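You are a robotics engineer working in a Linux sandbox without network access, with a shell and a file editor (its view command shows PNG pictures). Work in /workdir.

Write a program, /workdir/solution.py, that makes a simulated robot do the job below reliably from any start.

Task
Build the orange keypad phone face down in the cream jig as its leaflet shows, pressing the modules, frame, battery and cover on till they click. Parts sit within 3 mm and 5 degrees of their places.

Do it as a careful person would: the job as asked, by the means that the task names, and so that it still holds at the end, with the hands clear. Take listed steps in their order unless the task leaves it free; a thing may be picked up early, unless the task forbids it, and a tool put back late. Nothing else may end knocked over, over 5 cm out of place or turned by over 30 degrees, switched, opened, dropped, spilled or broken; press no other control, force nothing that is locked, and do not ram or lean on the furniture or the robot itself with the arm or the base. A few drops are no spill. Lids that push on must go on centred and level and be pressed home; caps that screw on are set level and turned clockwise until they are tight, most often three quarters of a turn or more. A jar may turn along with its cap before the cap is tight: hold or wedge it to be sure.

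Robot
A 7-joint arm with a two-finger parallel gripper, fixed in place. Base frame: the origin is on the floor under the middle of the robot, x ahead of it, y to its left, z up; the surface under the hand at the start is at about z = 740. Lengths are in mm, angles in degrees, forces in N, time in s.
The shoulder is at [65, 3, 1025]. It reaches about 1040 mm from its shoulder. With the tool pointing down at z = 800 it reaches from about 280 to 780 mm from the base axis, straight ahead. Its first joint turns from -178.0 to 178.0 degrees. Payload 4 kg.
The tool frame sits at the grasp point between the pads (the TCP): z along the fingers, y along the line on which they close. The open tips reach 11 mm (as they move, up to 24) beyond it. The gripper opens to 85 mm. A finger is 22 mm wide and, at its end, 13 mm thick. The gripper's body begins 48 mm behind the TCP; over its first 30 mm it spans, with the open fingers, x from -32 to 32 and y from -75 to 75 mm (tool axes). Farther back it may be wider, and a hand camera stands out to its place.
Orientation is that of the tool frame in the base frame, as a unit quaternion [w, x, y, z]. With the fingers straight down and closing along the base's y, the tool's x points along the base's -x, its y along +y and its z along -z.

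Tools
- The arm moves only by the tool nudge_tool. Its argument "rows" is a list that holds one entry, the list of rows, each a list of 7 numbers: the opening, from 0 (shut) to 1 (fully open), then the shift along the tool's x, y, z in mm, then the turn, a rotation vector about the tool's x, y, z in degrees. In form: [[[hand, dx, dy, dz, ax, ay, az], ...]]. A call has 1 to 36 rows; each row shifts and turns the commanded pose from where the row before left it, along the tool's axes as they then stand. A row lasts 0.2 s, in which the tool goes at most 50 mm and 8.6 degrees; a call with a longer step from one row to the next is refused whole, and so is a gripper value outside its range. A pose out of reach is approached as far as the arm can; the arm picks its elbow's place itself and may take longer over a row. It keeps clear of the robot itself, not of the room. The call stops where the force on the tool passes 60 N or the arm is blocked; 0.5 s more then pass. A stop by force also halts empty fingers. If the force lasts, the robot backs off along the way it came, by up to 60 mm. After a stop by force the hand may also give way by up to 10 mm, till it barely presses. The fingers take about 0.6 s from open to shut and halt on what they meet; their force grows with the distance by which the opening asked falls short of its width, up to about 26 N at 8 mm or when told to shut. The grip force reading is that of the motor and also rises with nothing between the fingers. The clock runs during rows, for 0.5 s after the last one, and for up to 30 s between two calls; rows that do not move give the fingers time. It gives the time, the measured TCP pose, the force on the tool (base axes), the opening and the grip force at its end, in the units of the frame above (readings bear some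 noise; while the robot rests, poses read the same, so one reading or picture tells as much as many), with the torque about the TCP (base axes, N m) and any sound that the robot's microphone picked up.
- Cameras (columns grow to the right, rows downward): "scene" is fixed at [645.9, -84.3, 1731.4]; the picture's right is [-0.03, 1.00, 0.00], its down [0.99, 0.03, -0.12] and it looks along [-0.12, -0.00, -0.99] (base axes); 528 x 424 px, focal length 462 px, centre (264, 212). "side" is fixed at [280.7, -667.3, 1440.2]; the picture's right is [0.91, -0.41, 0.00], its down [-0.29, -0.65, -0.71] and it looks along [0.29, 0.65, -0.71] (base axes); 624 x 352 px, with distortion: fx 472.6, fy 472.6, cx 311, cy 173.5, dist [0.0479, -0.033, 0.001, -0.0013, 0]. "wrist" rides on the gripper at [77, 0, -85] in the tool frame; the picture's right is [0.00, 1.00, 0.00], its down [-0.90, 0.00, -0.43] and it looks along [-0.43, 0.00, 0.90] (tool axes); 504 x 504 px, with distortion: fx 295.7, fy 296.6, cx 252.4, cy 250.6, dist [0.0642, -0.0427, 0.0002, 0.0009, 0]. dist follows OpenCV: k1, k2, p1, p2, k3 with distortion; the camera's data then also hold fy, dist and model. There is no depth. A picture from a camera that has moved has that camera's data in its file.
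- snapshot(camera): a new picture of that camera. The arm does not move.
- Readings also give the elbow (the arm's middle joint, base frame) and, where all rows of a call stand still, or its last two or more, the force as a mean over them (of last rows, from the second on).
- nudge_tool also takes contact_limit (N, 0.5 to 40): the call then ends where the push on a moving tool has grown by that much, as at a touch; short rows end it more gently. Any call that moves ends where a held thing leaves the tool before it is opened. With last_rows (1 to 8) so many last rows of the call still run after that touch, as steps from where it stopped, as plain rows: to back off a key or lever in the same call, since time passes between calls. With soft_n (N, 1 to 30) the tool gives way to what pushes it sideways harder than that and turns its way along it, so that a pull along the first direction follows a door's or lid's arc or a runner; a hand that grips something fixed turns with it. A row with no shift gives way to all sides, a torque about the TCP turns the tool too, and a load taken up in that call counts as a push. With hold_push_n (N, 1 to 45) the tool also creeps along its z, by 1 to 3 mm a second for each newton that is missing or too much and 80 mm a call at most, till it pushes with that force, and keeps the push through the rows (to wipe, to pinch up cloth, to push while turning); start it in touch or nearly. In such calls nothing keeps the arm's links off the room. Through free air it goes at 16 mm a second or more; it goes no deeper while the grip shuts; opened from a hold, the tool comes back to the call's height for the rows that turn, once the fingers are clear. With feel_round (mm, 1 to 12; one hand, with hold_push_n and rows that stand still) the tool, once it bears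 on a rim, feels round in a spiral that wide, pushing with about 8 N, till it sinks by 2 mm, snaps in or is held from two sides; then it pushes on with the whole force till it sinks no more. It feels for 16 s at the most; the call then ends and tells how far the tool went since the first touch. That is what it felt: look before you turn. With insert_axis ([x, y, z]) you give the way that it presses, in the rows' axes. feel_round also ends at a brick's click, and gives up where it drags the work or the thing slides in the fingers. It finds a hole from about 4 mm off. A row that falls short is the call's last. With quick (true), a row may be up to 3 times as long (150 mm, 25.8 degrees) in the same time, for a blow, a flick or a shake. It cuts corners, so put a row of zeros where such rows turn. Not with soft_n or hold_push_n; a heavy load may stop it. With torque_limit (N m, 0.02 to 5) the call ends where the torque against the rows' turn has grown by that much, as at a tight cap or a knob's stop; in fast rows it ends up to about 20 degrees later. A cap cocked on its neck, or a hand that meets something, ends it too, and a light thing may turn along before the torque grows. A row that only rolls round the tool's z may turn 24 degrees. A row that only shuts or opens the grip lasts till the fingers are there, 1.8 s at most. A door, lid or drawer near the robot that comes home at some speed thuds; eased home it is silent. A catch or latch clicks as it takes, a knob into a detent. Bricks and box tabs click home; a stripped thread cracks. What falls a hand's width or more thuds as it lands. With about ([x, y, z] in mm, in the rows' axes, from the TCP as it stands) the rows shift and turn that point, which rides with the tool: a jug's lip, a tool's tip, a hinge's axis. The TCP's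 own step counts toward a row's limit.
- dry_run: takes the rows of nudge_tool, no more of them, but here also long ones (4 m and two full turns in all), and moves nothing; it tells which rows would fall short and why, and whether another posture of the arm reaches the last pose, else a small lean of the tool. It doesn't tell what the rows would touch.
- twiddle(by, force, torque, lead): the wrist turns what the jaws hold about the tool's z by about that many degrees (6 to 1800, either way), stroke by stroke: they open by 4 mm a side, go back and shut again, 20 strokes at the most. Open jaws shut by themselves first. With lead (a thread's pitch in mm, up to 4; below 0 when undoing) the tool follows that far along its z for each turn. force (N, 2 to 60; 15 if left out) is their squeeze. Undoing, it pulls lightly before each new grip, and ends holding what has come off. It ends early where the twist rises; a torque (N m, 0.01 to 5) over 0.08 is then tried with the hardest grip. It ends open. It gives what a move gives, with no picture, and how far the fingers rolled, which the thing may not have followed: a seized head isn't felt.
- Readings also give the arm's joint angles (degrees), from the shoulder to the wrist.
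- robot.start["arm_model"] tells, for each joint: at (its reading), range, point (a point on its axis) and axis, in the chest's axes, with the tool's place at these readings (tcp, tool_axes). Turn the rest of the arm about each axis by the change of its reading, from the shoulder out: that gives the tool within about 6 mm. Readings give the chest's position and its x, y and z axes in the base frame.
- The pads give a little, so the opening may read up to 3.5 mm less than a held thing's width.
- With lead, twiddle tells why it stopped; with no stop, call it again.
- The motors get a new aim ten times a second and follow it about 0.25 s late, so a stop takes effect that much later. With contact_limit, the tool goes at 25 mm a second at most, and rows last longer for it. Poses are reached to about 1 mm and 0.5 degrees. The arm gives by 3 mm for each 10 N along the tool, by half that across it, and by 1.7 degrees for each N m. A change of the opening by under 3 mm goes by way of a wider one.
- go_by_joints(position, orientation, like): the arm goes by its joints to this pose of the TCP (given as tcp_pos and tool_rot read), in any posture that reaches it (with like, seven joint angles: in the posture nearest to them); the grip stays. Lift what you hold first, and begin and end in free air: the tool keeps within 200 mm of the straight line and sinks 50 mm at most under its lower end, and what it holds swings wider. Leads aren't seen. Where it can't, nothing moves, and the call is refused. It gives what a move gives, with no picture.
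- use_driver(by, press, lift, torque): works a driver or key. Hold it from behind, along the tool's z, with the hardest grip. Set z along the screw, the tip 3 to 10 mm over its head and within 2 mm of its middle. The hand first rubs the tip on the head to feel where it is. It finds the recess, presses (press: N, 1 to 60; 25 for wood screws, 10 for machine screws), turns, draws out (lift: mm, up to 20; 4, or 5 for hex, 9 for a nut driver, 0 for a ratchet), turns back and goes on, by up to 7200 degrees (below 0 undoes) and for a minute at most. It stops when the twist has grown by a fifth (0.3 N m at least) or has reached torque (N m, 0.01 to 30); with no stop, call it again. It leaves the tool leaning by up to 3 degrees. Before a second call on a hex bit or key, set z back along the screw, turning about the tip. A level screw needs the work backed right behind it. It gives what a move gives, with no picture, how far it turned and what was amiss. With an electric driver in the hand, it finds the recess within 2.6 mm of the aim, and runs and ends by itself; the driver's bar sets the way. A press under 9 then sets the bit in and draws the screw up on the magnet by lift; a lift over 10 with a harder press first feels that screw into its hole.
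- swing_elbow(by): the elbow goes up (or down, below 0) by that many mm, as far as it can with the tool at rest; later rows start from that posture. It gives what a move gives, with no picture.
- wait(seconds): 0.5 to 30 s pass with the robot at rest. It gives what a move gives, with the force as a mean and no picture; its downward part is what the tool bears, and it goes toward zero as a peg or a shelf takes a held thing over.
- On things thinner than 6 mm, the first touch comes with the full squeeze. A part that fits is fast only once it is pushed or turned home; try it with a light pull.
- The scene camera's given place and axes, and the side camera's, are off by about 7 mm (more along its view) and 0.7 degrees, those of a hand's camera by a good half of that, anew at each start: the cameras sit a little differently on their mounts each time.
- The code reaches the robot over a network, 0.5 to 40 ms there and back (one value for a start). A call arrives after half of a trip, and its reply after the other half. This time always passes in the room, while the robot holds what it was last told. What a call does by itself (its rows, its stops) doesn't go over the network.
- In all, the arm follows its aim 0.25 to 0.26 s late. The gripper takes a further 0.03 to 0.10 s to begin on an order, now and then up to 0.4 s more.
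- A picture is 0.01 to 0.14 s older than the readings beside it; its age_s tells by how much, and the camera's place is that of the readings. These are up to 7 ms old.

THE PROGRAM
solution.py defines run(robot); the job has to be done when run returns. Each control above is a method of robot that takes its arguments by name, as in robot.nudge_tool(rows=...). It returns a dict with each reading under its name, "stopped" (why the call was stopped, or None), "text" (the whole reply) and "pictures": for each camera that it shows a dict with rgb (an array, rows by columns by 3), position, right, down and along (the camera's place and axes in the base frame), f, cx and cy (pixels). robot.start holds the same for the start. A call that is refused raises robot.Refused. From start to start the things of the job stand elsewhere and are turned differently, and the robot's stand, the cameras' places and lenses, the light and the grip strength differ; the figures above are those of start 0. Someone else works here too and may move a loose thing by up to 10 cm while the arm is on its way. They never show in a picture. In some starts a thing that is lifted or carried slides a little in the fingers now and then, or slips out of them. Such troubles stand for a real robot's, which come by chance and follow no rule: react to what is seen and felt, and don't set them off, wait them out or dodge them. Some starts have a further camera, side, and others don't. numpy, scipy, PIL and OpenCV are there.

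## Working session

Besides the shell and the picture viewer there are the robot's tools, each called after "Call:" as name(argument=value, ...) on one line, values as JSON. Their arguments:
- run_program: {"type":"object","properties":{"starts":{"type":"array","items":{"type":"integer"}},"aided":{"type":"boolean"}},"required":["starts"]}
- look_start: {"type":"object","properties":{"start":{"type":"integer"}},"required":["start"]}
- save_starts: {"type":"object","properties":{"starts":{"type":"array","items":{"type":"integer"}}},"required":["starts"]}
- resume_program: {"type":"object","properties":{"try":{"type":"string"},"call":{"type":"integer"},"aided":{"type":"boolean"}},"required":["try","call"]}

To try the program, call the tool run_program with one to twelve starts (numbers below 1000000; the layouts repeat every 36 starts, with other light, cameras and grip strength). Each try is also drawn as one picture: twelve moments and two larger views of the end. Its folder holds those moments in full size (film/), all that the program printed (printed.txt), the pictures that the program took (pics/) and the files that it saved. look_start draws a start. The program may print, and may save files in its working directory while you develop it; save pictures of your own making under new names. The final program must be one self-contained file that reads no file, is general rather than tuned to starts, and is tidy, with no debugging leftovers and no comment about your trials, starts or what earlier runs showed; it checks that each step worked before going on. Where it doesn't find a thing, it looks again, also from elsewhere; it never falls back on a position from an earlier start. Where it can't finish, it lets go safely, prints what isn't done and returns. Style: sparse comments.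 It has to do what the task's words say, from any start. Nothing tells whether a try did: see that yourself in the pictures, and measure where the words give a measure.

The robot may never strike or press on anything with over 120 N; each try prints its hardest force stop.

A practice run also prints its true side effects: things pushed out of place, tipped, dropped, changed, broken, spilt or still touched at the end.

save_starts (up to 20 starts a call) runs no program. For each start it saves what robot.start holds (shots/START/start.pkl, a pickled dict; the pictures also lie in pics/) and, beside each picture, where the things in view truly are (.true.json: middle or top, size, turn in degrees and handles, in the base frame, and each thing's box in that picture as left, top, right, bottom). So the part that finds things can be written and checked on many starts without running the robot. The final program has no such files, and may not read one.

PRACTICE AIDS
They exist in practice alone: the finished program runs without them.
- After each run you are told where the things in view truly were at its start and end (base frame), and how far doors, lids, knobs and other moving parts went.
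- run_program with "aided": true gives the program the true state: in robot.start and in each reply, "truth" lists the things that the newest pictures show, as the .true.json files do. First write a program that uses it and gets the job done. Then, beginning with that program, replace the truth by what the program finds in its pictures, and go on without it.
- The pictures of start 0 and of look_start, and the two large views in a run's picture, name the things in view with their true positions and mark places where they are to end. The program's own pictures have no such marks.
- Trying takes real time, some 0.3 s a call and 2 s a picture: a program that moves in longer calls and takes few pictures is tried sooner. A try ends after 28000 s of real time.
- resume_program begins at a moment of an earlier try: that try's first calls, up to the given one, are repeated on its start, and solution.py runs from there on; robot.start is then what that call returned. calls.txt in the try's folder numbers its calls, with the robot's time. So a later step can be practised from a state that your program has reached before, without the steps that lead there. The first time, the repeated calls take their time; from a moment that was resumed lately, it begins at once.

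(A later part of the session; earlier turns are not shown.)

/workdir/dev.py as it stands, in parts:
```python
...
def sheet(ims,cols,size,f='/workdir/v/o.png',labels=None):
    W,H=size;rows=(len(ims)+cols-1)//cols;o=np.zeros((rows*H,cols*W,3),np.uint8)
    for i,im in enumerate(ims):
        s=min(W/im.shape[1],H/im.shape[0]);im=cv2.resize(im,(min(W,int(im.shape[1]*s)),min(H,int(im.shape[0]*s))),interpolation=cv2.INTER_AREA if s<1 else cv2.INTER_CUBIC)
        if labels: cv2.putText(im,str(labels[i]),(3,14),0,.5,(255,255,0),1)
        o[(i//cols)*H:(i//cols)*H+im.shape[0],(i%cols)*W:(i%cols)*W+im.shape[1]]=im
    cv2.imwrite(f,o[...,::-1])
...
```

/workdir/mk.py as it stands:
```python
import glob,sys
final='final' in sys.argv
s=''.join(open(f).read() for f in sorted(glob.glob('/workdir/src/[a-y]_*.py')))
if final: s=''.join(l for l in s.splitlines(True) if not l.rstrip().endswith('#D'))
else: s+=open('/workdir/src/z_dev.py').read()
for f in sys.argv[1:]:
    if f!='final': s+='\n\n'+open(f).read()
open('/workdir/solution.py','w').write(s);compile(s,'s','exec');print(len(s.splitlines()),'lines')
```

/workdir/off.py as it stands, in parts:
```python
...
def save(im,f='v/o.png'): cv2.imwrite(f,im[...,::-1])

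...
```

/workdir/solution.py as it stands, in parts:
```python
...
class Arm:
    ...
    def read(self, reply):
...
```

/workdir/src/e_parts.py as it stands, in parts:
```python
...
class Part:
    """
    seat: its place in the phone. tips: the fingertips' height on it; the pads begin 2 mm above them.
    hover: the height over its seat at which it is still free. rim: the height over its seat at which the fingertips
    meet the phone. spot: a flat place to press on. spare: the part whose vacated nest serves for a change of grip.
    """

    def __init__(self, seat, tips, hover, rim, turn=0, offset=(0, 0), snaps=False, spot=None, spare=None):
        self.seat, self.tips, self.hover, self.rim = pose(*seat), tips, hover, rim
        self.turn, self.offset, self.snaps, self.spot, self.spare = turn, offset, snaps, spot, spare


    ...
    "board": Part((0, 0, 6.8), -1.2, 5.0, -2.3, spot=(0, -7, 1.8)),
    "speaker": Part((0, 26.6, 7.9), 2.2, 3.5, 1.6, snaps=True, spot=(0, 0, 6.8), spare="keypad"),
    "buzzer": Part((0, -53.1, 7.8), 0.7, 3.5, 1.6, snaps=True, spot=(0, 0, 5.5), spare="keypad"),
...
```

```bash
cd /workdir && for d in runs/048_*; do echo $d; grep CYC $d/log.txt | cut -c11-; done
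```

```text
runs/048_start216
CYC 0 (-94.0, 0) (-94.0, 0) (-94.0, 0) (-94.0, 0) 24.1 24.1
CYC 0 (-94.0, 0) (-94.0, 0) (-94.0, 0) (-94.0, 0) 24.1 24.1
CYC 0 (-94.0, 0) (-94.0, 0) (-94.0, 0) (-94.0, 0) 24.2 24.2
CYC 3 (-94.0, 0) (-94.0, 0) (-94.0, 0) (-94.0, 0) 24.1 24.1
CYC 6 (-94.0, 0) (-94.0, 0) (-94.0, 0) (-95.0, 0) 23.8 23.8
CYC 9 (-95.0, 0) (-95.0, 0) (-95.0, 0) (-95.0, 0) 23.7 23.7
CYC 12 (-95.0, 0) (-95.0, 0) (-95.0, 0) (-95.0, 0) 23.6 23.6
CYC 15 (-95.0, 0) (-95.0, 0) (-95.0, 0) (-95.0, 0) 23.9 23.9
CYC 18 (-95.0, 0) (-94.0, 1) (-94.0, 1) (-94.0, 0) 23.9 23.9
CYC 21 (-94.0, 0) (-94.0, 0) (-94.0, 0) (-94.0, 0) 23.9 23.9
CYC 0 (-94.0, 0) (-94.0, 0) (-94.0, 0) (-94.0, 0) 23.9 23.9
CYC 0 (-94.0, 0) (-94.0, 0) (-94.0, 0) (-94.0, 0) 24.3 24.3
CYC -4 (-94.0, 0) (-94.0, 0) (-94.0, 0) (-94.0, 0) 23.7 23.7
CYC -8 (-94.0, 0) (-94.0, 0) (-94.0, 0) (-94.0, 0) 23.5 23.5
CYC -12 (-94.0, 0) (-93.0, 0) (-93.0, 0) (-94.0, 0) 23.7 23.7
CYC 0 (-94.0, 0) (-94.0, 0) (-94.0, 0) (-94.0, 0) 24.0 24.0
runs/048_start217
CYC 0 (-93.0, 0) (-92.0, 0) (-92.0, 0) (-92.0, 0) 23.8 23.8
CYC 0 (-92.0, 0) (-92.0, 0) (-92.0, 0) (-92.0, 0) 24.1 24.1
CYC 0 (-92.0, 0) (-92.0, 0) (-92.0, 0) (-92.0, 0) 24.2 24.2
CYC 3 (-92.0, 0) (-92.0, 0) (-92.0, 0) (-92.0, 0) 24.1 24.1
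CYC 6 (-92.0, 0) (-93.0, 0) (-93.0, 0) (-93.0, 0) 23.6 23.6
CYC 9 (-93.0, 0) (-93.0, 0) (-93.0, 0) (-93.0, 0) 23.8 23.8
CYC 12 (-93.0, 0) (-93.0, 0) (-93.0, 0) (-93.0, 0) 23.6 23.6
CYC 15 (-93.0, 0) (-93.0, 0) (-93.0, 0) (-93.0, 0) 23.4 23.4
CYC 18 (-93.0, 0) (-93.0, 0) (-93.0, 0) (-92.0, 0) 24.3 24.3
CYC 21 (-92.0, 0) (-92.0, 0) (-92.0, 0) (-92.0, 0) 24.0 24.0
CYC 0 (-92.0, 0) (-92.0, 0) (-92.0, 0) (-92.0, 0) 23.9 23.9
CYC 0 (-92.0, 0) (-92.0, 0) (-92.0, 0) (-92.0, 0) 24.1 24.1
CYC -4 (-92.0, 0) (-92.0, 0) (-92.0, 0) (-92.0, 0) 23.9 23.9
CYC -8 (-92.0, 0) (-92.0, 0) (-92.0, 0) (-91.0, 0) 23.5 23.5
CYC -12 (-91.0, 0) (-92.0, 0) (-92.0, 0) (-92.0, 0) 23.8 23.8
CYC 0 (-92.0, 0) (-92.0, 0) (-92.0, 0) (-92.0, 0) 23.9 23.9
runs/048_start220
CYC 0 (-91.0, 0) (-92.0, 0) (-92.0, 0) (-92.0, 0) 23.9 23.9
CYC 0 (-92.0, 0) (-92.0, 0) (-92.0, 0) (-92.0, 0) 24.0 24.0
CYC 0 (-92.0, 0) (-92.0, 0) (-92.0, 0) (-92.0, 0) 23.8 23.8
CYC 3 (-92.0, 0) (-92.0, 0) (-92.0, 0) (-92.0, 0) 24.0 24.0
CYC 6 (-92.0, 0) (-92.0, 0) (-92.0, 0) (-92.0, 0) 23.8 23.8
CYC 9 (-92.0, 0) (-92.0, 0) (-92.0, 0) (-92.0, 0) 23.9 23.9
CYC 12 (-92.0, 0) (-92.0, 0) (-92.0, 0) (-92.0, 0) 23.5 23.5
CYC 15 (-92.0, 0) (-92.0, 0) (-92.0, 0) (-91.0, 0) 23.6 23.6
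CYC 18 (-91.0, 0) (-91.0, 0) (-91.0, 0) (-91.0, 0) 24.3 24.3
CYC 21 (-91.0, 0) (-91.0, 0) (-91.0, 0) (-91.0, 0) 24.0 24.0
CYC 0 (-91.0, 0) (-91.0, 0) (-91.0, 0) (-91.0, 0) 24.3 24.3
CYC 0 (-91.0, 0) (-91.0, 0) (-91.0, 0) (-91.0, 0) 24.1 24.1
CYC -4 (-91.0, 0) (-91.0, 0) (-91.0, 0) (-91.0, 0) 24.0 24.0
CYC -8 (-91.0, 0) (-91.0, 0) (-91.0, 0) (-91.0, 0) 23.6 23.6
CYC -12 (-91.0, 0) (-91.0, 0) (-91.0, 0) (-91.0, 0) 23.7 23.7
CYC 0 (-91.0, 0) (-91.0, 0) (-91.0, 0) (-91.0, 0) 23.8 23.8
runs/048_start222
CYC 0 (-91.0, 0) (-91.0, 0) (-91.0, 0) (-91.0, 0) 24.1 24.1
CYC 0 (-91.0, 0) (-91.0, 0) (-91.0, 0) (-91.0, 0) 24.0 24.0
CYC 0 (-91.0, 0) (-91.0, 0) (-91.0, 0) (-91.0, 0) 24.1 24.1
CYC 3 (-91.0, 0) (-91.0, 0) (-91.0, 0) (-91.0, 0) 24.0 24.0
CYC 6 (-91.0, 0) (-91.0, 0) (-91.0, 0) (-91.0, 0) 24.1 23.7
CYC 9 (-91.0, 0) (-91.0, 0) (-91.0, 0) (-91.0, 0) 23.6 23.6
CYC 12 (-91.0, 0) (-91.0, 0) (-91.0, 0) (-91.0, 0) 23.5 23.5
CYC 15 (-91.0, 0) (-91.0, 0) (-91.0, 0) (-90.0, 0) 23.7 23.7
CYC 18 (-90.0, 0) (-90.0, 0) (-90.0, 0) (-90.0, 0) 23.8 23.8
CYC 21 (-90.0, 0) (-90.0, 0) (-90.0, 0) (-90.0, 0) 24.0 24.0
CYC 0 (-90.0, 0) (-90.0, 0) (-90.0, 0) (-90.0, 0) 23.9 23.9
CYC 0 (-90.0, 0) (-90.0, 0) (-90.0, 0) (-90.0, 0) 24.2 24.2
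CYC -4 (-90.0, 0) (-90.0, 0) (-90.0, 0) (-90.0, 0) 24.1 24.1
CYC -8 (-90.0, 0) (-90.0, 0) (-89.0, 0) (-89.0, 0) 23.9 23.9
CYC -12 (-89.0, 0) (-89.0, 0) (-89.0, 0) (-89.0, 0) 23.6 23.6
CYC 0 (-89.0, 0) (-89.0, 0) (-89.0, 0) (-89.0, 0) 24.2 24.2
```

```bash
cd /workdir && python - <<'E'
p='src/e_parts.py'
s=open(p).read()
old='''    "speaker": Part((0, 26.6, 7.9), 2.2, 3.5, 1.6, snaps=True, spot=(0, 0, 6.8), spare="keypad"),'''
new='''    "speaker": Part((0, 26.6, 7.9), 2.2, 3.5, 1.6, turn=11.25, snaps=True, spot=(0, 0, 6.8), spare="keypad"),'''
assert s.count(old)==1
s=s.replace(old,new)
old='''    meet the phone. spot: a flat place to press on. spare: the part whose vacated nest serves for a change of grip.
'''
new='''    meet the phone. turn, offset: where the pads lie flat on it and keep clear of its neighbours.
    spot: a flat place to press on. spare: the part whose vacated nest serves for a change of grip.
'''
assert s.count(old)==1
s=s.replace(old,new)
open(p,'w').write(s)
E
python mk.py final && diff final_v1.py solution.py; cp solution.py final_v2.py; md5sum solution.py
```

```text
1604 lines
792c792,793
<     meet the phone. spot: a flat place to press on. spare: the part whose vacated nest serves for a change of grip.
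---
>     meet the phone. turn, offset: where the pads lie flat on it and keep clear of its neighbours.
>     spot: a flat place to press on. spare: the part whose vacated nest serves for a change of grip.
806c807
<     "speaker": Part((0, 26.6, 7.9), 2.2, 3.5, 1.6, snaps=True, spot=(0, 0, 6.8), spare="keypad"),
---
>     "speaker": Part((0, 26.6, 7.9), 2.2, 3.5, 1.6, turn=11.25, snaps=True, spot=(0, 0, 6.8), spare="keypad"),
37a560790b950bfeb84fa78076add01f  solution.py
```

Call:
run_program(starts=[228,229,230,231,232,233,234,235,236,237,238,239])

```text
start 228: the program ran to its end; ended at 1193 s after 757 calls; force stops 0; side effects: none; picture: runs/049_start228/film.png
truly, at the start (base frame, mm): front housing middle [494.0, 229.0, 757.0], turned -87.0 degrees; rubber keypad middle [558.0, -152.0, 755.0], turned -92.0 degrees; display module middle [550.0, -232.0, 754.0], turned -99.0 degrees; earpiece middle [694.0, -150.0, 754.0], turned -90.0 degrees; main board middle [498.0, 139.0, 754.0], turned -89.0 degrees; round loudspeaker middle [632.0, -159.0, 755.0], turned -95.0 degrees; camera block middle [718.0, -207.0, 756.0], turned -89.0 degrees; torch lamp middle [714.0, -259.0, 756.0], turned -95.0 degrees; buzzer motor middle [743.0, -154.0, 755.0], turned -100.0 degrees; middle frame middle [532.0, -1.0, 757.0], turned 132.0 degrees; block battery middle [635.0, -240.0, 757.0], turned -91.0 degrees; battery cover middle [658.0, 147.0, 754.0], turned -87.0 degrees; module board middle [649.0, -201.0, 746.0], turned -95.0 degrees
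truly, at the end (base frame, mm): front housing middle [565.0, -15.0, 753.0], turned -90.0 degrees; rubber keypad middle [533.0, -15.0, 751.0], turned -90.0 degrees; display module middle [587.0, -15.0, 752.0], turned -90.0 degrees; main board middle [565.0, -15.0, 756.0], turned -90.0 degrees; round loudspeaker middle [592.0, -15.0, 759.0], turned -90.0 degrees; camera block middle [615.0, -4.0, 760.0], turned -90.0 degrees; torch lamp middle [615.0, -25.0, 760.0], turned -90.0 degrees; middle frame middle [565.0, -15.0, 760.0], turned -91.0 degrees; block battery middle [547.0, -15.0, 763.0], turned -91.0 degrees; battery cover middle [565.0, -15.0, 767.0], turned -90.0 degrees; shell board middle [576.0, 188.0, 746.0], turned -87.0 degrees; module board middle [649.0, -201.0, 746.0], turned -95.0 degrees; push button middle [505.0, 355.0, 757.0], turned -90.0 degrees; power bank sleeve middle [685.0, 345.0, 781.0], turned -87.0 degrees; keypad phone leaflet middle [938.0, -54.0, 873.0], turned -85.0 degrees; port bung middle [471.0, 389.0, 757.0], turned -87.0 degrees
The phone is built.

start 229: the program ran to its end; ended at 1205 s after 766 calls; force stops 0; side effects: none; picture: runs/049_start229/film.png
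truly, at the start (base frame, mm): front housing middle [571.0, 243.0, 757.0], turned -92.0 degrees; rubber keypad middle [551.0, -105.0, 755.0], turned -75.0 degrees; display module middle [568.0, -183.0, 754.0], turned -82.0 degrees; earpiece middle [680.0, -61.0, 754.0], turned -73.0 degrees; main board middle [567.0, 153.0, 754.0], turned -94.0 degrees; round loudspeaker middle [624.0, -89.0, 755.0], turned -78.0 degrees; camera block middle [721.0, -109.0, 756.0], turned -72.0 degrees; torch lamp middle [732.0, -160.0, 756.0], turned -78.0 degrees; buzzer motor middle [728.0, -51.0, 755.0], turned -83.0 degrees; middle frame middle [765.0, 225.0, 757.0], turned 76.0 degrees; block battery middle [651.0, -165.0, 757.0], turned -74.0 degrees; battery cover middle [727.0, 148.0, 754.0], turned -92.0 degrees; port bung middle [521.0, 439.0, 757.0], turned -87.0 degrees; push button middle [555.0, 405.0, 757.0], turned -90.0 degrees; fittings board middle [555.0, 465.0, 746.0], turned -90.0 degrees; circuit board middle [555.0, 507.0, 758.0], turned -88.0 degrees
truly, at the end (base frame, mm): front housing middle [615.0, 35.0, 753.0], turned -90.0 degrees; rubber keypad middle [583.0, 35.0, 751.0], turned -90.0 degrees; display module middle [637.0, 35.0, 752.0], turned -90.0 degrees; main board middle [615.0, 35.0, 756.0], turned -90.0 degrees; round loudspeaker middle [641.0, 35.0, 759.0], turned -91.0 degrees; camera block middle [665.0, 46.0, 760.0], turned -89.0 degrees; torch lamp middle [665.0, 25.0, 760.0], turned -90.0 degrees; buzzer motor middle [562.0, 35.0, 759.0], turned -90.0 degrees; middle frame middle [615.0, 35.0, 760.0], turned -90.0 degrees; block battery middle [597.0, 35.0, 763.0], turned -90.0 degrees; battery cover middle [615.0, 35.0, 767.0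], turned -90.0 degrees; module board middle [652.0, -124.0, 746.0], turned -78.0 degrees; shell board middle [649.0, 195.0, 746.0], turned -92.0 degrees; push button middle [555.0, 405.0, 757.0], turned -90.0 degrees; power bank sleeve middle [735.0, 395.0, 781.0], turned -87.0 degrees; keypad phone leaflet middle [1002.0, 48.0, 873.0], turned -94.0 degrees
The phone is built.

start 230: the program ran to its end; ended at 1104 s after 695 calls; force stops 0; side effects: none; picture: runs/049_start230/film.png
truly, at the start (base frame, mm): front housing middle [537.0, 120.0, 757.0], turned -91.0 degrees; rubber keypad middle [496.0, -277.0, 755.0], turned -88.0 degrees; display module middle [495.0, -357.0, 754.0], turned -95.0 degrees; earpiece middle [631.0, -263.0, 754.0], turned -86.0 degrees; main board middle [535.0, 30.0, 754.0], turned -93.0 degrees; round loudspeaker middle [571.0, -278.0, 755.0], turned -91.0 degrees; camera block middle [660.0, -319.0, 756.0], turned -85.0 degrees; torch lamp middle [660.0, -371.0, 756.0], turned -91.0 degrees; buzzer motor middle [681.0, -264.0, 755.0], turned -96.0 degrees; middle frame middle [469.0, -104.0, 753.0], turned -159.0 degrees; block battery middle [580.0, -358.0, 757.0], turned -87.0 degrees; battery cover middle [695.0, 27.0, 754.0], turned -91.0 degrees; shell board middle [616.0, 73.0, 746.0], turned -91.0 degrees; module board middle [590.0, -318.0, 746.0], turned -91.0 degrees; keypad phone leaflet middle [940.0, -126.0, 873.0], turned -81.0 degrees; power bank sleeve middle [685.0, 245.0, 781.0], turned -87.0 degrees
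truly, at the end (base frame, mm): front housing middle [565.0, -115.0, 753.0], turned -90.0 degrees; rubber keypad middle [534.0, -115.0, 751.0], turned -90.0 degrees; display module middle [588.0, -115.0, 752.0], turned -90.0 degrees; earpiece middle [620.0, -115.0, 752.0], turned -90.0 degrees; main board middle [565.0, -115.0, 756.0], turned -90.0 degrees; round loudspeaker middle [592.0, -115.0, 759.0], turned -90.0 degrees; camera block middle [615.0, -104.0, 760.0], turned -90.0 degrees; torch lamp middle [615.0, -125.0, 760.0], turned -90.0 degrees; buzzer motor middle [512.0, -115.0, 759.0], turned -89.0 degrees; middle frame middle [565.0, -115.0, 760.0], turned -90.0 degrees; block battery middle [547.0, -115.0, 763.0], turned -90.0 degrees; battery cover middle [565.0, -115.0, 767.0], turned -90.0 degrees; shell board middle [616.0, 73.0, 746.0], turned -91.0 degrees; module board middle [590.0, -318.0, 746.0], turned -91.0 degrees; power bank sleeve middle [685.0, 245.0, 781.0], turned -87.0 degrees; keypad phone leaflet middle [940.0, -126.0, 873.0], turned -81.0 degrees
The phone is built.

start 231: the program ran to its end; ended at 1722 s after 1050 calls; force stops 0; side effects: none; picture: runs/049_start231/film.png
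truly, at the start (base frame, mm): front housing middle [576.0, 240.0, 757.0], turned -92.0 degrees; rubber keypad middle [595.0, -124.0, 755.0], turned -79.0 degrees; display module middle [606.0, -203.0, 754.0], turned -86.0 degrees; earpiece middle [726.0, -90.0, 754.0], turned -77.0 degrees; main board middle [572.0, 150.0, 754.0], turned -94.0 degrees; round loudspeaker middle [669.0, -114.0, 755.0], turned -82.0 degrees; camera block middle [764.0, -141.0, 756.0], turned -76.0 degrees; torch lamp middle [771.0, -192.0, 756.0], turned -82.0 degrees; buzzer motor middle [776.0, -83.0, 755.0], turned -87.0 degrees; middle frame middle [732.0, 284.0, 753.0], turned 91.0 degrees; block battery middle [690.0, -191.0, 757.0], turned -78.0 degrees; battery cover middle [732.0, 143.0, 754.0], turned -92.0 degrees; shell board middle [654.0, 192.0, 746.0], turned -92.0 degrees; push button middle [555.0, 405.0, 757.0], turned -90.0 degrees; port bung middle [521.0, 439.0, 757.0], turned -87.0 degrees; charge display middle [589.0, 443.0, 757.0], turned -94.0 degrees
truly, at the end (base frame, mm): front housing middle [615.0, 35.0, 753.0], turned -90.0 degrees; rubber keypad middle [583.0, 35.0, 751.0], turned -90.0 degrees; display module middle [637.0, 35.0, 752.0], turned -90.0 degrees; earpiece middle [669.0, 35.0, 752.0], turned -91.0 degrees; main board middle [615.0, 35.0, 756.0], turned -90.0 degrees; round loudspeaker middle [642.0, 34.0, 759.0], turned -91.0 degrees; camera block middle [665.0, 45.0, 760.0], turned -90.0 degrees; torch lamp middle [665.0, 24.0, 760.0], turned -91.0 degrees; buzzer motor middle [562.0, 35.0, 759.0], turned -89.0 degrees; middle frame middle [615.0, 35.0, 760.0], turned -90.0 degrees; block battery middle [597.0, 35.0, 763.0],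 turned -90.0 degrees; battery cover middle [615.0, 35.0, 767.0], turned -90.0 degrees; shell board middle [656.0, 192.0, 746.0], turned -92.0 degrees; module board middle [695.0, -150.0, 746.0], turned -82.0 degrees; keypad phone leaflet middle [967.0, -8.0, 873.0], turned -89.0 degrees; push button middle [555.0, 405.0, 757.0], turned -90.0 degrees
the arm stopped: stopped in row 12: the held thing left the tool; the commanded pose is now the measured one
the housing has slid in the fingers
the grip on the housing missed
the arm stopped: stopped in row 11: the held thing left the tool; the commanded pose is now the measured one
the arm stopped: stopped in row 16: the held thing left the tool; the commanded pose is now the measured one
the arm stopped: stopped in row 18: the held thing left the tool; the commanded pose is now the measured one
The phone is built.

start 232: the program ran to its end; ended at 1010 s after 632 calls; force stops 0; side effects: none; picture: runs/049_start232/film.png
truly, at the start (base frame, mm): front housing middle [610.0, 183.0, 757.0], turned -90.0 degrees; rubber keypad middle [559.0, -170.0, 755.0], turned -86.0 degrees; display module middle [560.0, -250.0, 754.0], turned -93.0 degrees; earpiece middle [693.0, -153.0, 754.0], turned -84.0 degrees; main board middle [609.0, 93.0, 754.0], turned -92.0 degrees; round loudspeaker middle [634.0, -169.0, 755.0], turned -89.0 degrees; camera block middle [724.0, -207.0, 756.0], turned -83.0 degrees; torch lamp middle [725.0, -259.0, 756.0], turned -89.0 degrees; buzzer motor middle [743.0, -152.0, 755.0], turned -94.0 degrees; middle frame middle [791.0, 182.0, 759.0], turned -55.0 degrees; block battery middle [645.0, -249.0, 757.0], turned -85.0 degrees; battery cover middle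 [769.0, 91.0, 754.0], turned -90.0 degrees; module board middle [654.0, -208.0, 746.0], turned -89.0 degrees; shell board middle [689.0, 137.0, 746.0], turned -90.0 degrees; push button middle [605.0, 305.0, 757.0], turned -90.0 degrees
truly, at the end (base frame, mm): front housing middle [665.0, -66.0, 753.0], turned -90.0 degrees; rubber keypad middle [633.0, -66.0, 751.0], turned -90.0 degrees; display module middle [687.0, -66.0, 752.0], turned -90.0 degrees; earpiece middle [719.0, -66.0, 752.0], turned -90.0 degrees; main board middle [665.0, -65.0, 756.0], turned -90.0 degrees; round loudspeaker middle [691.0, -66.0, 759.0], turned -91.0 degrees; camera block middle [715.0, -55.0, 760.0], turned -90.0 degrees; torch lamp middle [715.0, -76.0, 760.0], turned -90.0 degrees; buzzer motor middle [612.0, -65.0, 759.0], turned -88.0 degrees; middle frame middle [665.0, -66.0, 760.0], turned -90.0 degrees; block battery middle [647.0, -65.0, 763.0], turned -90.0 degrees; battery cover middle [665.0, -66.0, 767.0], turned -90.0 degrees; module board middle [654.0, -208.0, 746.0], turned -89.0 degrees; shell board middle [689.0, 137.0, 746.0], turned -90.0 degrees; push button middle [605.0, 305.0, 757.0], turned -90.0 degrees; power bank sleeve middle [785.0, 295.0, 781.0], turned -87.0 degrees
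the arm stopped: stopped in row 4: the held thing left the tool; the commanded pose is now the measured one
The phone is built.

start 233: the program ran to its end; ended at 1022 s after 638 calls; force stops 0; side effects: none; picture: runs/049_start233/film.png
truly, at the start (base frame, mm): front housing middle [565.0, 155.0, 757.0], turned -90.0 degrees; rubber keypad middle [538.0, -161.0, 755.0], turned -92.0 degrees; display module middle [531.0, -241.0, 754.0], turned -99.0 degrees; earpiece middle [674.0, -158.0, 754.0], turned -90.0 degrees; main board middle [565.0, 65.0, 754.0], turned -92.0 degrees; round loudspeaker middle [613.0, -167.0, 755.0], turned -95.0 degrees; camera block middle [699.0, -215.0, 756.0], turned -89.0 degrees; torch lamp middle [695.0, -267.0, 756.0], turned -95.0 degrees; buzzer motor middle [723.0, -162.0, 755.0], turned -100.0 degrees; middle frame middle [607.0, -6.0, 754.0], turned 70.0 degrees; block battery middle [616.0, -248.0, 757.0], turned -91.0 degrees; battery cover middle [725.0, 65.0, 754.0], turned -90.0 degrees; port bung middle [521.0, 339.0, 757.0], turned -87.0 degrees; push button middle [555.0, 305.0, 757.0], turned -90.0 degrees; charge display middle [589.0, 343.0, 757.0], turned -94.0 degrees; fittings board middle [555.0, 365.0, 746.0], turned -90.0 degrees
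truly, at the end (base frame, mm): front housing middle [615.0, -65.0, 753.0], turned -90.0 degrees; rubber keypad middle [584.0, -66.0, 751.0], turned -90.0 degrees; display module middle [637.0, -66.0, 752.0], turned -90.0 degrees; earpiece middle [669.0, -65.0, 752.0], turned -90.0 degrees; main board middle [615.0, -66.0, 756.0], turned -90.0 degrees; round loudspeaker middle [642.0, -66.0, 759.0], turned -90.0 degrees; camera block middle [665.0, -55.0, 760.0], turned -89.0 degrees; torch lamp middle [665.0, -76.0, 760.0], turned -90.0 degrees; buzzer motor middle [562.0, -65.0, 759.0], turned -92.0 degrees; middle frame middle [615.0, -65.0, 760.0], turned -91.0 degrees; block battery middle [597.0, -66.0, 763.0], turned -91.0 degrees; battery cover middle [615.0, -65.0, 767.0], turned -91.0 degrees; module board middle [629.0, -209.0, 746.0], turned -95.0 degrees; shell board middle [645.0, 110.0, 746.0], turned -90.0 degrees; push button middle [555.0, 305.0, 757.0], turned -90.0 degrees; power bank sleeve middle [735.0, 295.0, 781.0], turned -87.0 degrees
The phone is built.

start 234: the program ran to its end; ended at 1365 s after 836 calls; force stops 0; side effects: none; picture: runs/049_start234/film.png
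truly, at the start (base frame, mm): front housing middle [647.0, 281.0, 757.0], turned -97.0 degrees; rubber keypad middle [596.0, -65.0, 755.0], turned -92.0 degrees; display module middle [590.0, -145.0, 754.0], turned -99.0 degrees; earpiece middle [732.0, -62.0, 754.0], turned -90.0 degrees; main board middle [636.0, 192.0, 754.0], turned -99.0 degrees; round loudspeaker middle [671.0, -72.0, 755.0], turned -95.0 degrees; camera block middle [757.0, -119.0, 756.0], turned -89.0 degrees; torch lamp middle [753.0, -171.0, 756.0], turned -95.0 degrees; buzzer motor middle [782.0, -66.0, 755.0], turned -100.0 degrees; middle frame middle [629.0, 114.0, 758.0], turned 17.0 degrees; block battery middle [674.0, -152.0, 757.0], turned -91.0 degrees; battery cover middle [795.0, 172.0, 754.0], turned -97.0 degrees; module board middle [688.0, -113.0, 746.0], turned -95.0 degrees
truly, at the end (base frame, mm): front housing middle [665.0, 35.0, 753.0], turned -90.0 degrees; rubber keypad middle [633.0, 35.0, 751.0], turned -90.0 degrees; display module middle [687.0, 35.0, 752.0], turned -90.0 degrees; earpiece middle [719.0, 35.0, 752.0], turned -90.0 degrees; main board middle [665.0, 35.0, 756.0], turned -90.0 degrees; round loudspeaker middle [691.0, 35.0, 759.0], turned -91.0 degrees; camera block middle [715.0, 46.0, 760.0], turned -90.0 degrees; torch lamp middle [715.0, 25.0, 760.0], turned -91.0 degrees; buzzer motor middle [612.0, 35.0, 759.0], turned -88.0 degrees; middle frame middle [665.0, 35.0, 760.0], turned -91.0 degrees; block battery middle [647.0, 35.0, 763.0], turned -91.0 degrees; battery cover middle [665.0, 35.0, 767.0], turned -91.0 degrees; module board middle [688.0, -113.0, 746.0], turned -95.0 degrees; shell board middle [721.0, 227.0, 746.0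], turned -97.0 degrees; push button middle [605.0, 405.0, 757.0], turned -90.0 degrees; keypad phone leaflet middle [1030.0, 12.0, 873.0], turned -86.0 degrees
the arm stopped: stopped in row 15: the held thing left the tool; the commanded pose is now the measured one
the arm stopped: stopped in row 14: the held thing left the tool; the commanded pose is now the measured one
the grip on the cover missed
The phone is built.

start 235: the program ran to its end; ended at 1223 s after 762 calls; force stops 0; side effects: none; picture: runs/049_start235/film.png
truly, at the start (base frame, mm): front housing middle [580.0, 234.0, 757.0], turned -102.0 degrees; rubber keypad middle [593.0, -159.0, 755.0], turned -85.0 degrees; display module middle [595.0, -239.0, 754.0], turned -92.0 degrees; earpiece middle [728.0, -140.0, 754.0], turned -83.0 degrees; main board middle [562.0, 146.0, 754.0], turned -104.0 degrees; round loudspeaker middle [668.0, -157.0, 755.0], turned -88.0 degrees; camera block middle [759.0, -195.0, 756.0], turned -82.0 degrees; torch lamp middle [761.0, -247.0, 756.0], turned -88.0 degrees; buzzer motor middle [778.0, -139.0, 755.0], turned -93.0 degrees; middle frame middle [773.0, 213.0, 759.0], turned -175.0 degrees; block battery middle [680.0, -237.0, 757.0], turned -84.0 degrees; battery cover middle [719.0, 113.0, 754.0], turned -102.0 degrees; module board middle [689.0, -196.0, 746.0], turned -88.0 degrees; shell board middle [650.0, 173.0, 746.0], turned -102.0 degrees
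truly, at the end (base frame, mm): front housing middle [615.0, -16.0, 753.0], turned -90.0 degrees; rubber keypad middle [583.0, -15.0, 751.0], turned -90.0 degrees; display module middle [637.0, -15.0, 752.0], turned -90.0 degrees; main board middle [615.0, -16.0, 756.0], turned -90.0 degrees; round loudspeaker middle [641.0, -16.0, 759.0], turned -90.0 degrees; camera block middle [665.0, -5.0, 760.0], turned -90.0 degrees; torch lamp middle [665.0, -26.0, 760.0], turned -91.0 degrees; middle frame middle [615.0, -16.0, 760.0], turned -90.0 degrees; block battery middle [597.0, -16.0, 763.0], turned -91.0 degrees; battery cover middle [615.0, -16.0, 767.0], turned -90.0 degrees; shell board middle [650.0, 173.0, 746.0], turned -102.0 degrees; module board middle [689.0, -196.0, 746.0], turned -88.0 degrees; push button middle [555.0, 355.0, 757.0], turned -90.0 degrees; power bank sleeve middle [735.0, 345.0, 781.0], turned -87.0 degrees; keypad phone leaflet middle [987.0, -70.0, 873.0], turned -86.0 degrees; port bung middle [521.0, 389.0, 757.0], turned -87.0 degrees
The phone is built.

start 236: the program ran to its end; ended at 1248 s after 773 calls; force stops 0; side effects: none; picture: runs/049_start236/film.png
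truly, at the start (base frame, mm): front housing middle [515.0, 155.0, 757.0], turned -90.0 degrees; rubber keypad middle [488.0, -206.0, 755.0], turned -94.0 degrees; display module middle [478.0, -285.0, 754.0], turned -101.0 degrees; earpiece middle [624.0, -207.0, 754.0], turned -92.0 degrees; main board middle [515.0, 65.0, 754.0], turned -92.0 degrees; round loudspeaker middle [562.0, -215.0, 755.0], turned -97.0 degrees; camera block middle [647.0, -265.0, 756.0], turned -91.0 degrees; torch lamp middle [641.0, -317.0, 756.0], turned -97.0 degrees; buzzer motor middle [673.0, -213.0, 755.0], turned -102.0 degrees; middle frame middle [497.0, -27.0, 756.0], turned -136.0 degrees; block battery middle [563.0, -295.0, 757.0], turned -93.0 degrees; battery cover middle [675.0, 65.0, 754.0], turned -90.0 degrees; shell board middle [595.0, 110.0, 746.0], turned -90.0 degrees; module board middle [577.0, -257.0, 746.0], turned -97.0 degrees; keypad phone leaflet middle [910.0, -28.0, 873.0], turned -77.0 degrees; power bank sleeve middle [685.0, 295.0, 781.0], turned -87.0 degrees
truly, at the end (base frame, mm): front housing middle [565.0, -66.0, 753.0], turned -90.0 degrees; rubber keypad middle [534.0, -66.0, 751.0], turned -90.0 degrees; display module middle [587.0, -66.0, 752.0], turned -90.0 degrees; earpiece middle [619.0, -65.0, 752.0], turned -90.0 degrees; main board middle [565.0, -66.0, 756.0], turned -90.0 degrees; round loudspeaker middle [592.0, -66.0, 759.0], turned -91.0 degrees; camera block middle [615.0, -55.0, 760.0], turned -89.0 degrees; torch lamp middle [615.0, -76.0, 760.0], turned -90.0 degrees; buzzer motor middle [512.0, -66.0, 759.0], turned -91.0 degrees; middle frame middle [565.0, -66.0, 760.0], turned -90.0 degrees; block battery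 middle [547.0, -66.0, 763.0], turned -89.0 degrees; battery cover middle [565.0, -66.0, 767.0], turned -90.0 degrees; shell board middle [595.0, 110.0, 746.0], turned -90.0 degrees; module board middle [577.0, -257.0, 746.0], turned -97.0 degrees; keypad phone leaflet middle [910.0, -28.0, 873.0], turned -77.0 degrees; power bank sleeve middle [685.0, 295.0, 781.0], turned -87.0 degrees
the keypad is not home yet
The phone is built.

start 237: the program ran to its end; ended at 1141 s after 731 calls; force stops 0; side effects: none; picture: runs/049_start237/film.png
truly, at the start (base frame, mm): front housing middle [557.0, 165.0, 757.0], turned -90.0 degrees; rubber keypad middle [547.0, -229.0, 755.0], turned -83.0 degrees; display module middle [552.0, -309.0, 754.0], turned -90.0 degrees; earpiece middle [681.0, -205.0, 754.0], turned -81.0 degrees; main board middle [557.0, 75.0, 754.0], turned -92.0 degrees; round loudspeaker middle [622.0, -224.0, 755.0], turned -86.0 degrees; camera block middle [714.0, -258.0, 756.0], turned -80.0 degrees; torch lamp middle [717.0, -310.0, 756.0], turned -86.0 degrees; buzzer motor middle [730.0, -202.0, 755.0], turned -91.0 degrees; middle frame middle [632.0, -21.0, 755.0], turned 4.0 degrees; block battery middle [637.0, -303.0, 757.0], turned -82.0 degrees; battery cover middle [717.0, 76.0, 754.0], turned -90.0 degrees; shell board middle [637.0, 120.0, 746.0], turned -90.0 degrees; push button middle [555.0, 305.0, 757.0], turned -90.0 degrees; port bung middle [521.0, 339.0, 757.0], turned -87.0 degrees; charge display middle [589.0, 343.0, 757.0], turned -94.0 degrees
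truly, at the end (base frame, mm): front housing middle [615.0, -65.0, 753.0], turned -90.0 degrees; rubber keypad middle [583.0, -65.0, 751.0], turned -90.0 degrees; display module middle [637.0, -65.0, 752.0], turned -90.0 degrees; main board middle [615.0, -65.0, 756.0], turned -90.0 degrees; round loudspeaker middle [641.0, -65.0, 759.0], turned -90.0 degrees; camera block middle [665.0, -54.0, 760.0], turned -90.0 degrees; torch lamp middle [665.0, -75.0, 760.0], turned -90.0 degrees; middle frame middle [615.0, -65.0, 760.0], turned -90.0 degrees; block battery middle [597.0, -65.0, 763.0], turned -90.0 degrees; battery cover middle [615.0, -65.0, 767.0], turned -90.0 degrees; shell board middle [637.0, 120.0, 746.0], turned -90.0 degrees; module board middle [644.0, -263.0, 746.0], turned -86.0 degrees; power bank sleeve middle [735.0, 295.0, 781.0], turned -87.0 degrees; keypad phone leaflet middle [988.0, -36.0, 873.0], turned -78.0 degrees; port bung middle [521.0, 339.0, 757.0], turned -87.0 degrees; charge display middle [589.0, 343.0, 757.0], turned -94.0 degrees
The phone is built.

start 238: the program ran to its end; ended at 1161 s after 739 calls; force stops 0; side effects: none; picture: runs/049_start238/film.png
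truly, at the start (base frame, mm): front housing middle [519.0, 185.0, 757.0], turned -86.0 degrees; rubber keypad middle [477.0, -196.0, 755.0], turned -90.0 degrees; display module middle [473.0, -276.0, 754.0], turned -97.0 degrees; main board middle [525.0, 95.0, 754.0], turned -88.0 degrees; round loudspeaker middle [552.0, -200.0, 755.0], turned -93.0 degrees; camera block middle [640.0, -245.0, 756.0], turned -87.0 degrees; torch lamp middle [637.0, -297.0, 756.0], turned -93.0 degrees; buzzer motor middle [663.0, -191.0, 755.0], turned -98.0 degrees; middle frame middle [654.0, -56.0, 755.0], turned 131.0 degrees; block battery middle [558.0, -280.0, 757.0], turned -89.0 degrees; battery cover middle [685.0, 106.0, 754.0], turned -86.0 degrees; module board middle [570.0, -241.0, 746.0], turned -93.0 degrees
truly, at the end (base frame, mm): front housing middle [565.0, -65.0, 753.0], turned -90.0 degrees; rubber keypad middle [533.0, -65.0, 751.0], turned -90.0 degrees; display module middle [587.0, -65.0, 752.0], turned -90.0 degrees; main board middle [565.0, -65.0, 756.0], turned -90.0 degrees; round loudspeaker middle [591.0, -65.0, 759.0], turned -90.0 degrees; camera block middle [615.0, -54.0, 760.0], turned -90.0 degrees; torch lamp middle [615.0, -75.0, 760.0], turned -90.0 degrees; middle frame middle [565.0, -65.0, 760.0], turned -89.0 degrees; block battery middle [547.0, -65.0, 763.0], turned -90.0 degrees; battery cover middle [565.0, -65.0, 767.0], turned -89.0 degrees; module board middle [570.0, -241.0, 746.0], turned -93.0 degrees; shell board middle [602.0, 146.0, 746.0], turned -86.0 degrees; push button middle [505.0, 305.0, 757.0], turned -90.0 degrees; power bank sleeve middle [685.0, 296.0, 781.0], turned -87.0 degrees; keypad phone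 leaflet middle [946.0, -13.0, 873.0], turned -98.0 degrees; port bung middle [471.0, 339.0, 757.0], turned -87.0 degrees
The phone is built.

start 239: the program ran to its end; ended at 1126 s after 718 calls; force stops 0; side effects: none; picture: runs/049_start239/film.png
truly, at the start (base frame, mm): front housing middle [544.0, 293.0, 757.0], turned -90.0 degrees; rubber keypad middle [514.0, -127.0, 755.0], turned -86.0 degrees; display module middle [515.0, -207.0, 754.0], turned -93.0 degrees; earpiece middle [649.0, -110.0, 754.0], turned -84.0 degrees; main board middle [543.0, 203.0, 754.0], turned -92.0 degrees; round loudspeaker middle [589.0, -126.0, 755.0], turned -89.0 degrees; camera block middle [679.0, -165.0, 756.0], turned -83.0 degrees; torch lamp middle [680.0, -217.0, 756.0], turned -89.0 degrees; buzzer motor middle [699.0, -110.0, 755.0], turned -94.0 degrees; middle frame middle [707.0, 47.0, 752.0], turned 36.0 degrees; block battery middle [600.0, -206.0, 757.0], turned -85.0 degrees; battery cover middle [703.0, 202.0, 754.0], turned -90.0 degrees; module board middle [609.0, -166.0, 746.0], turned -89.0 degrees
truly, at the end (base frame, mm): front housing middle [615.0, 35.0, 753.0], turned -90.0 degrees; rubber keypad middle [584.0, 35.0, 751.0], turned -90.0 degrees; display module middle [638.0, 35.0, 752.0], turned -90.0 degrees; earpiece middle [669.0, 35.0, 752.0], turned -90.0 degrees; main board middle [615.0, 35.0, 756.0], turned -90.0 degrees; round loudspeaker middle [642.0, 35.0, 759.0], turned -91.0 degrees; camera block middle [665.0, 46.0, 760.0], turned -90.0 degrees; torch lamp middle [665.0, 25.0, 760.0], turned -88.0 degrees; buzzer motor middle [562.0, 36.0, 759.0], turned -89.0 degrees; middle frame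 middle [615.0, 35.0, 760.0], turned -90.0 degrees; block battery middle [597.0, 35.0, 763.0], turned -90.0 degrees; battery cover middle [615.0, 35.0, 767.0], turned -90.0 degrees; module board middle [609.0, -166.0, 746.0], turned -89.0 degrees; shell board middle [624.0, 248.0, 746.0], turned -90.0 degrees; keypad phone leaflet middle [949.0, 62.0, 873.0], turned -89.0 degrees; push button middle [555.0, 405.0, 757.0], turned -90.0 degrees
The phone is built.
```

```bash
cd /workdir && cp final_v2.py solution.py && cat > sheet.py <<'E'
import sys,glob,json,numpy as np
from PIL import Image, ImageDraw
runs=sys.argv[1:]
W=Image.new('RGB',(220*len(runs),2*400))
for i,r in enumerate(runs):
    fs=sorted(glob.glob(f'runs/{r}/pics/*_wrist.png'),key=lambda f:int(f.split('/')[-1].split('_')[0]))
    P=np.array([json.load(open(f[:-3]+'json'))['position'] for f in fs])
    ins=[f for f,p in zip(fs,P) if np.linalg.norm(p[:2]-P[-1,:2])<3 and abs(p[2]-P[-1,2])<22]
    def green(f):
        a=np.asarray(Image.open(f).convert('RGB'),float)[60:280,228:278]
        return ((a[...,1]>a[...,0]*1.15)&(a[...,1]>a[...,2])).mean()
    g=np.array([green(f) for f in ins]); k=np.flatnonzero(g>0.3)
    for j,f in enumerate((ins[k[0]-1],ins[k[-1]])):
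        im=Image.open(f).convert('RGB').crop((162,0,342,330)).resize((220,400),Image.BICUBIC)
        ImageDraw.Draw(im).text((4,388),r[-3:]+' '+f.split('/')[-1][:4],fill='red')
        W.paste(im,(220*i,400*j))
W.save('/tmp/sheet.png')
E
python sheet.py 049_start228 049_start229 049_start235 049_start237 049_start238 046_start223 046_start227
```

```text
(no output)
```

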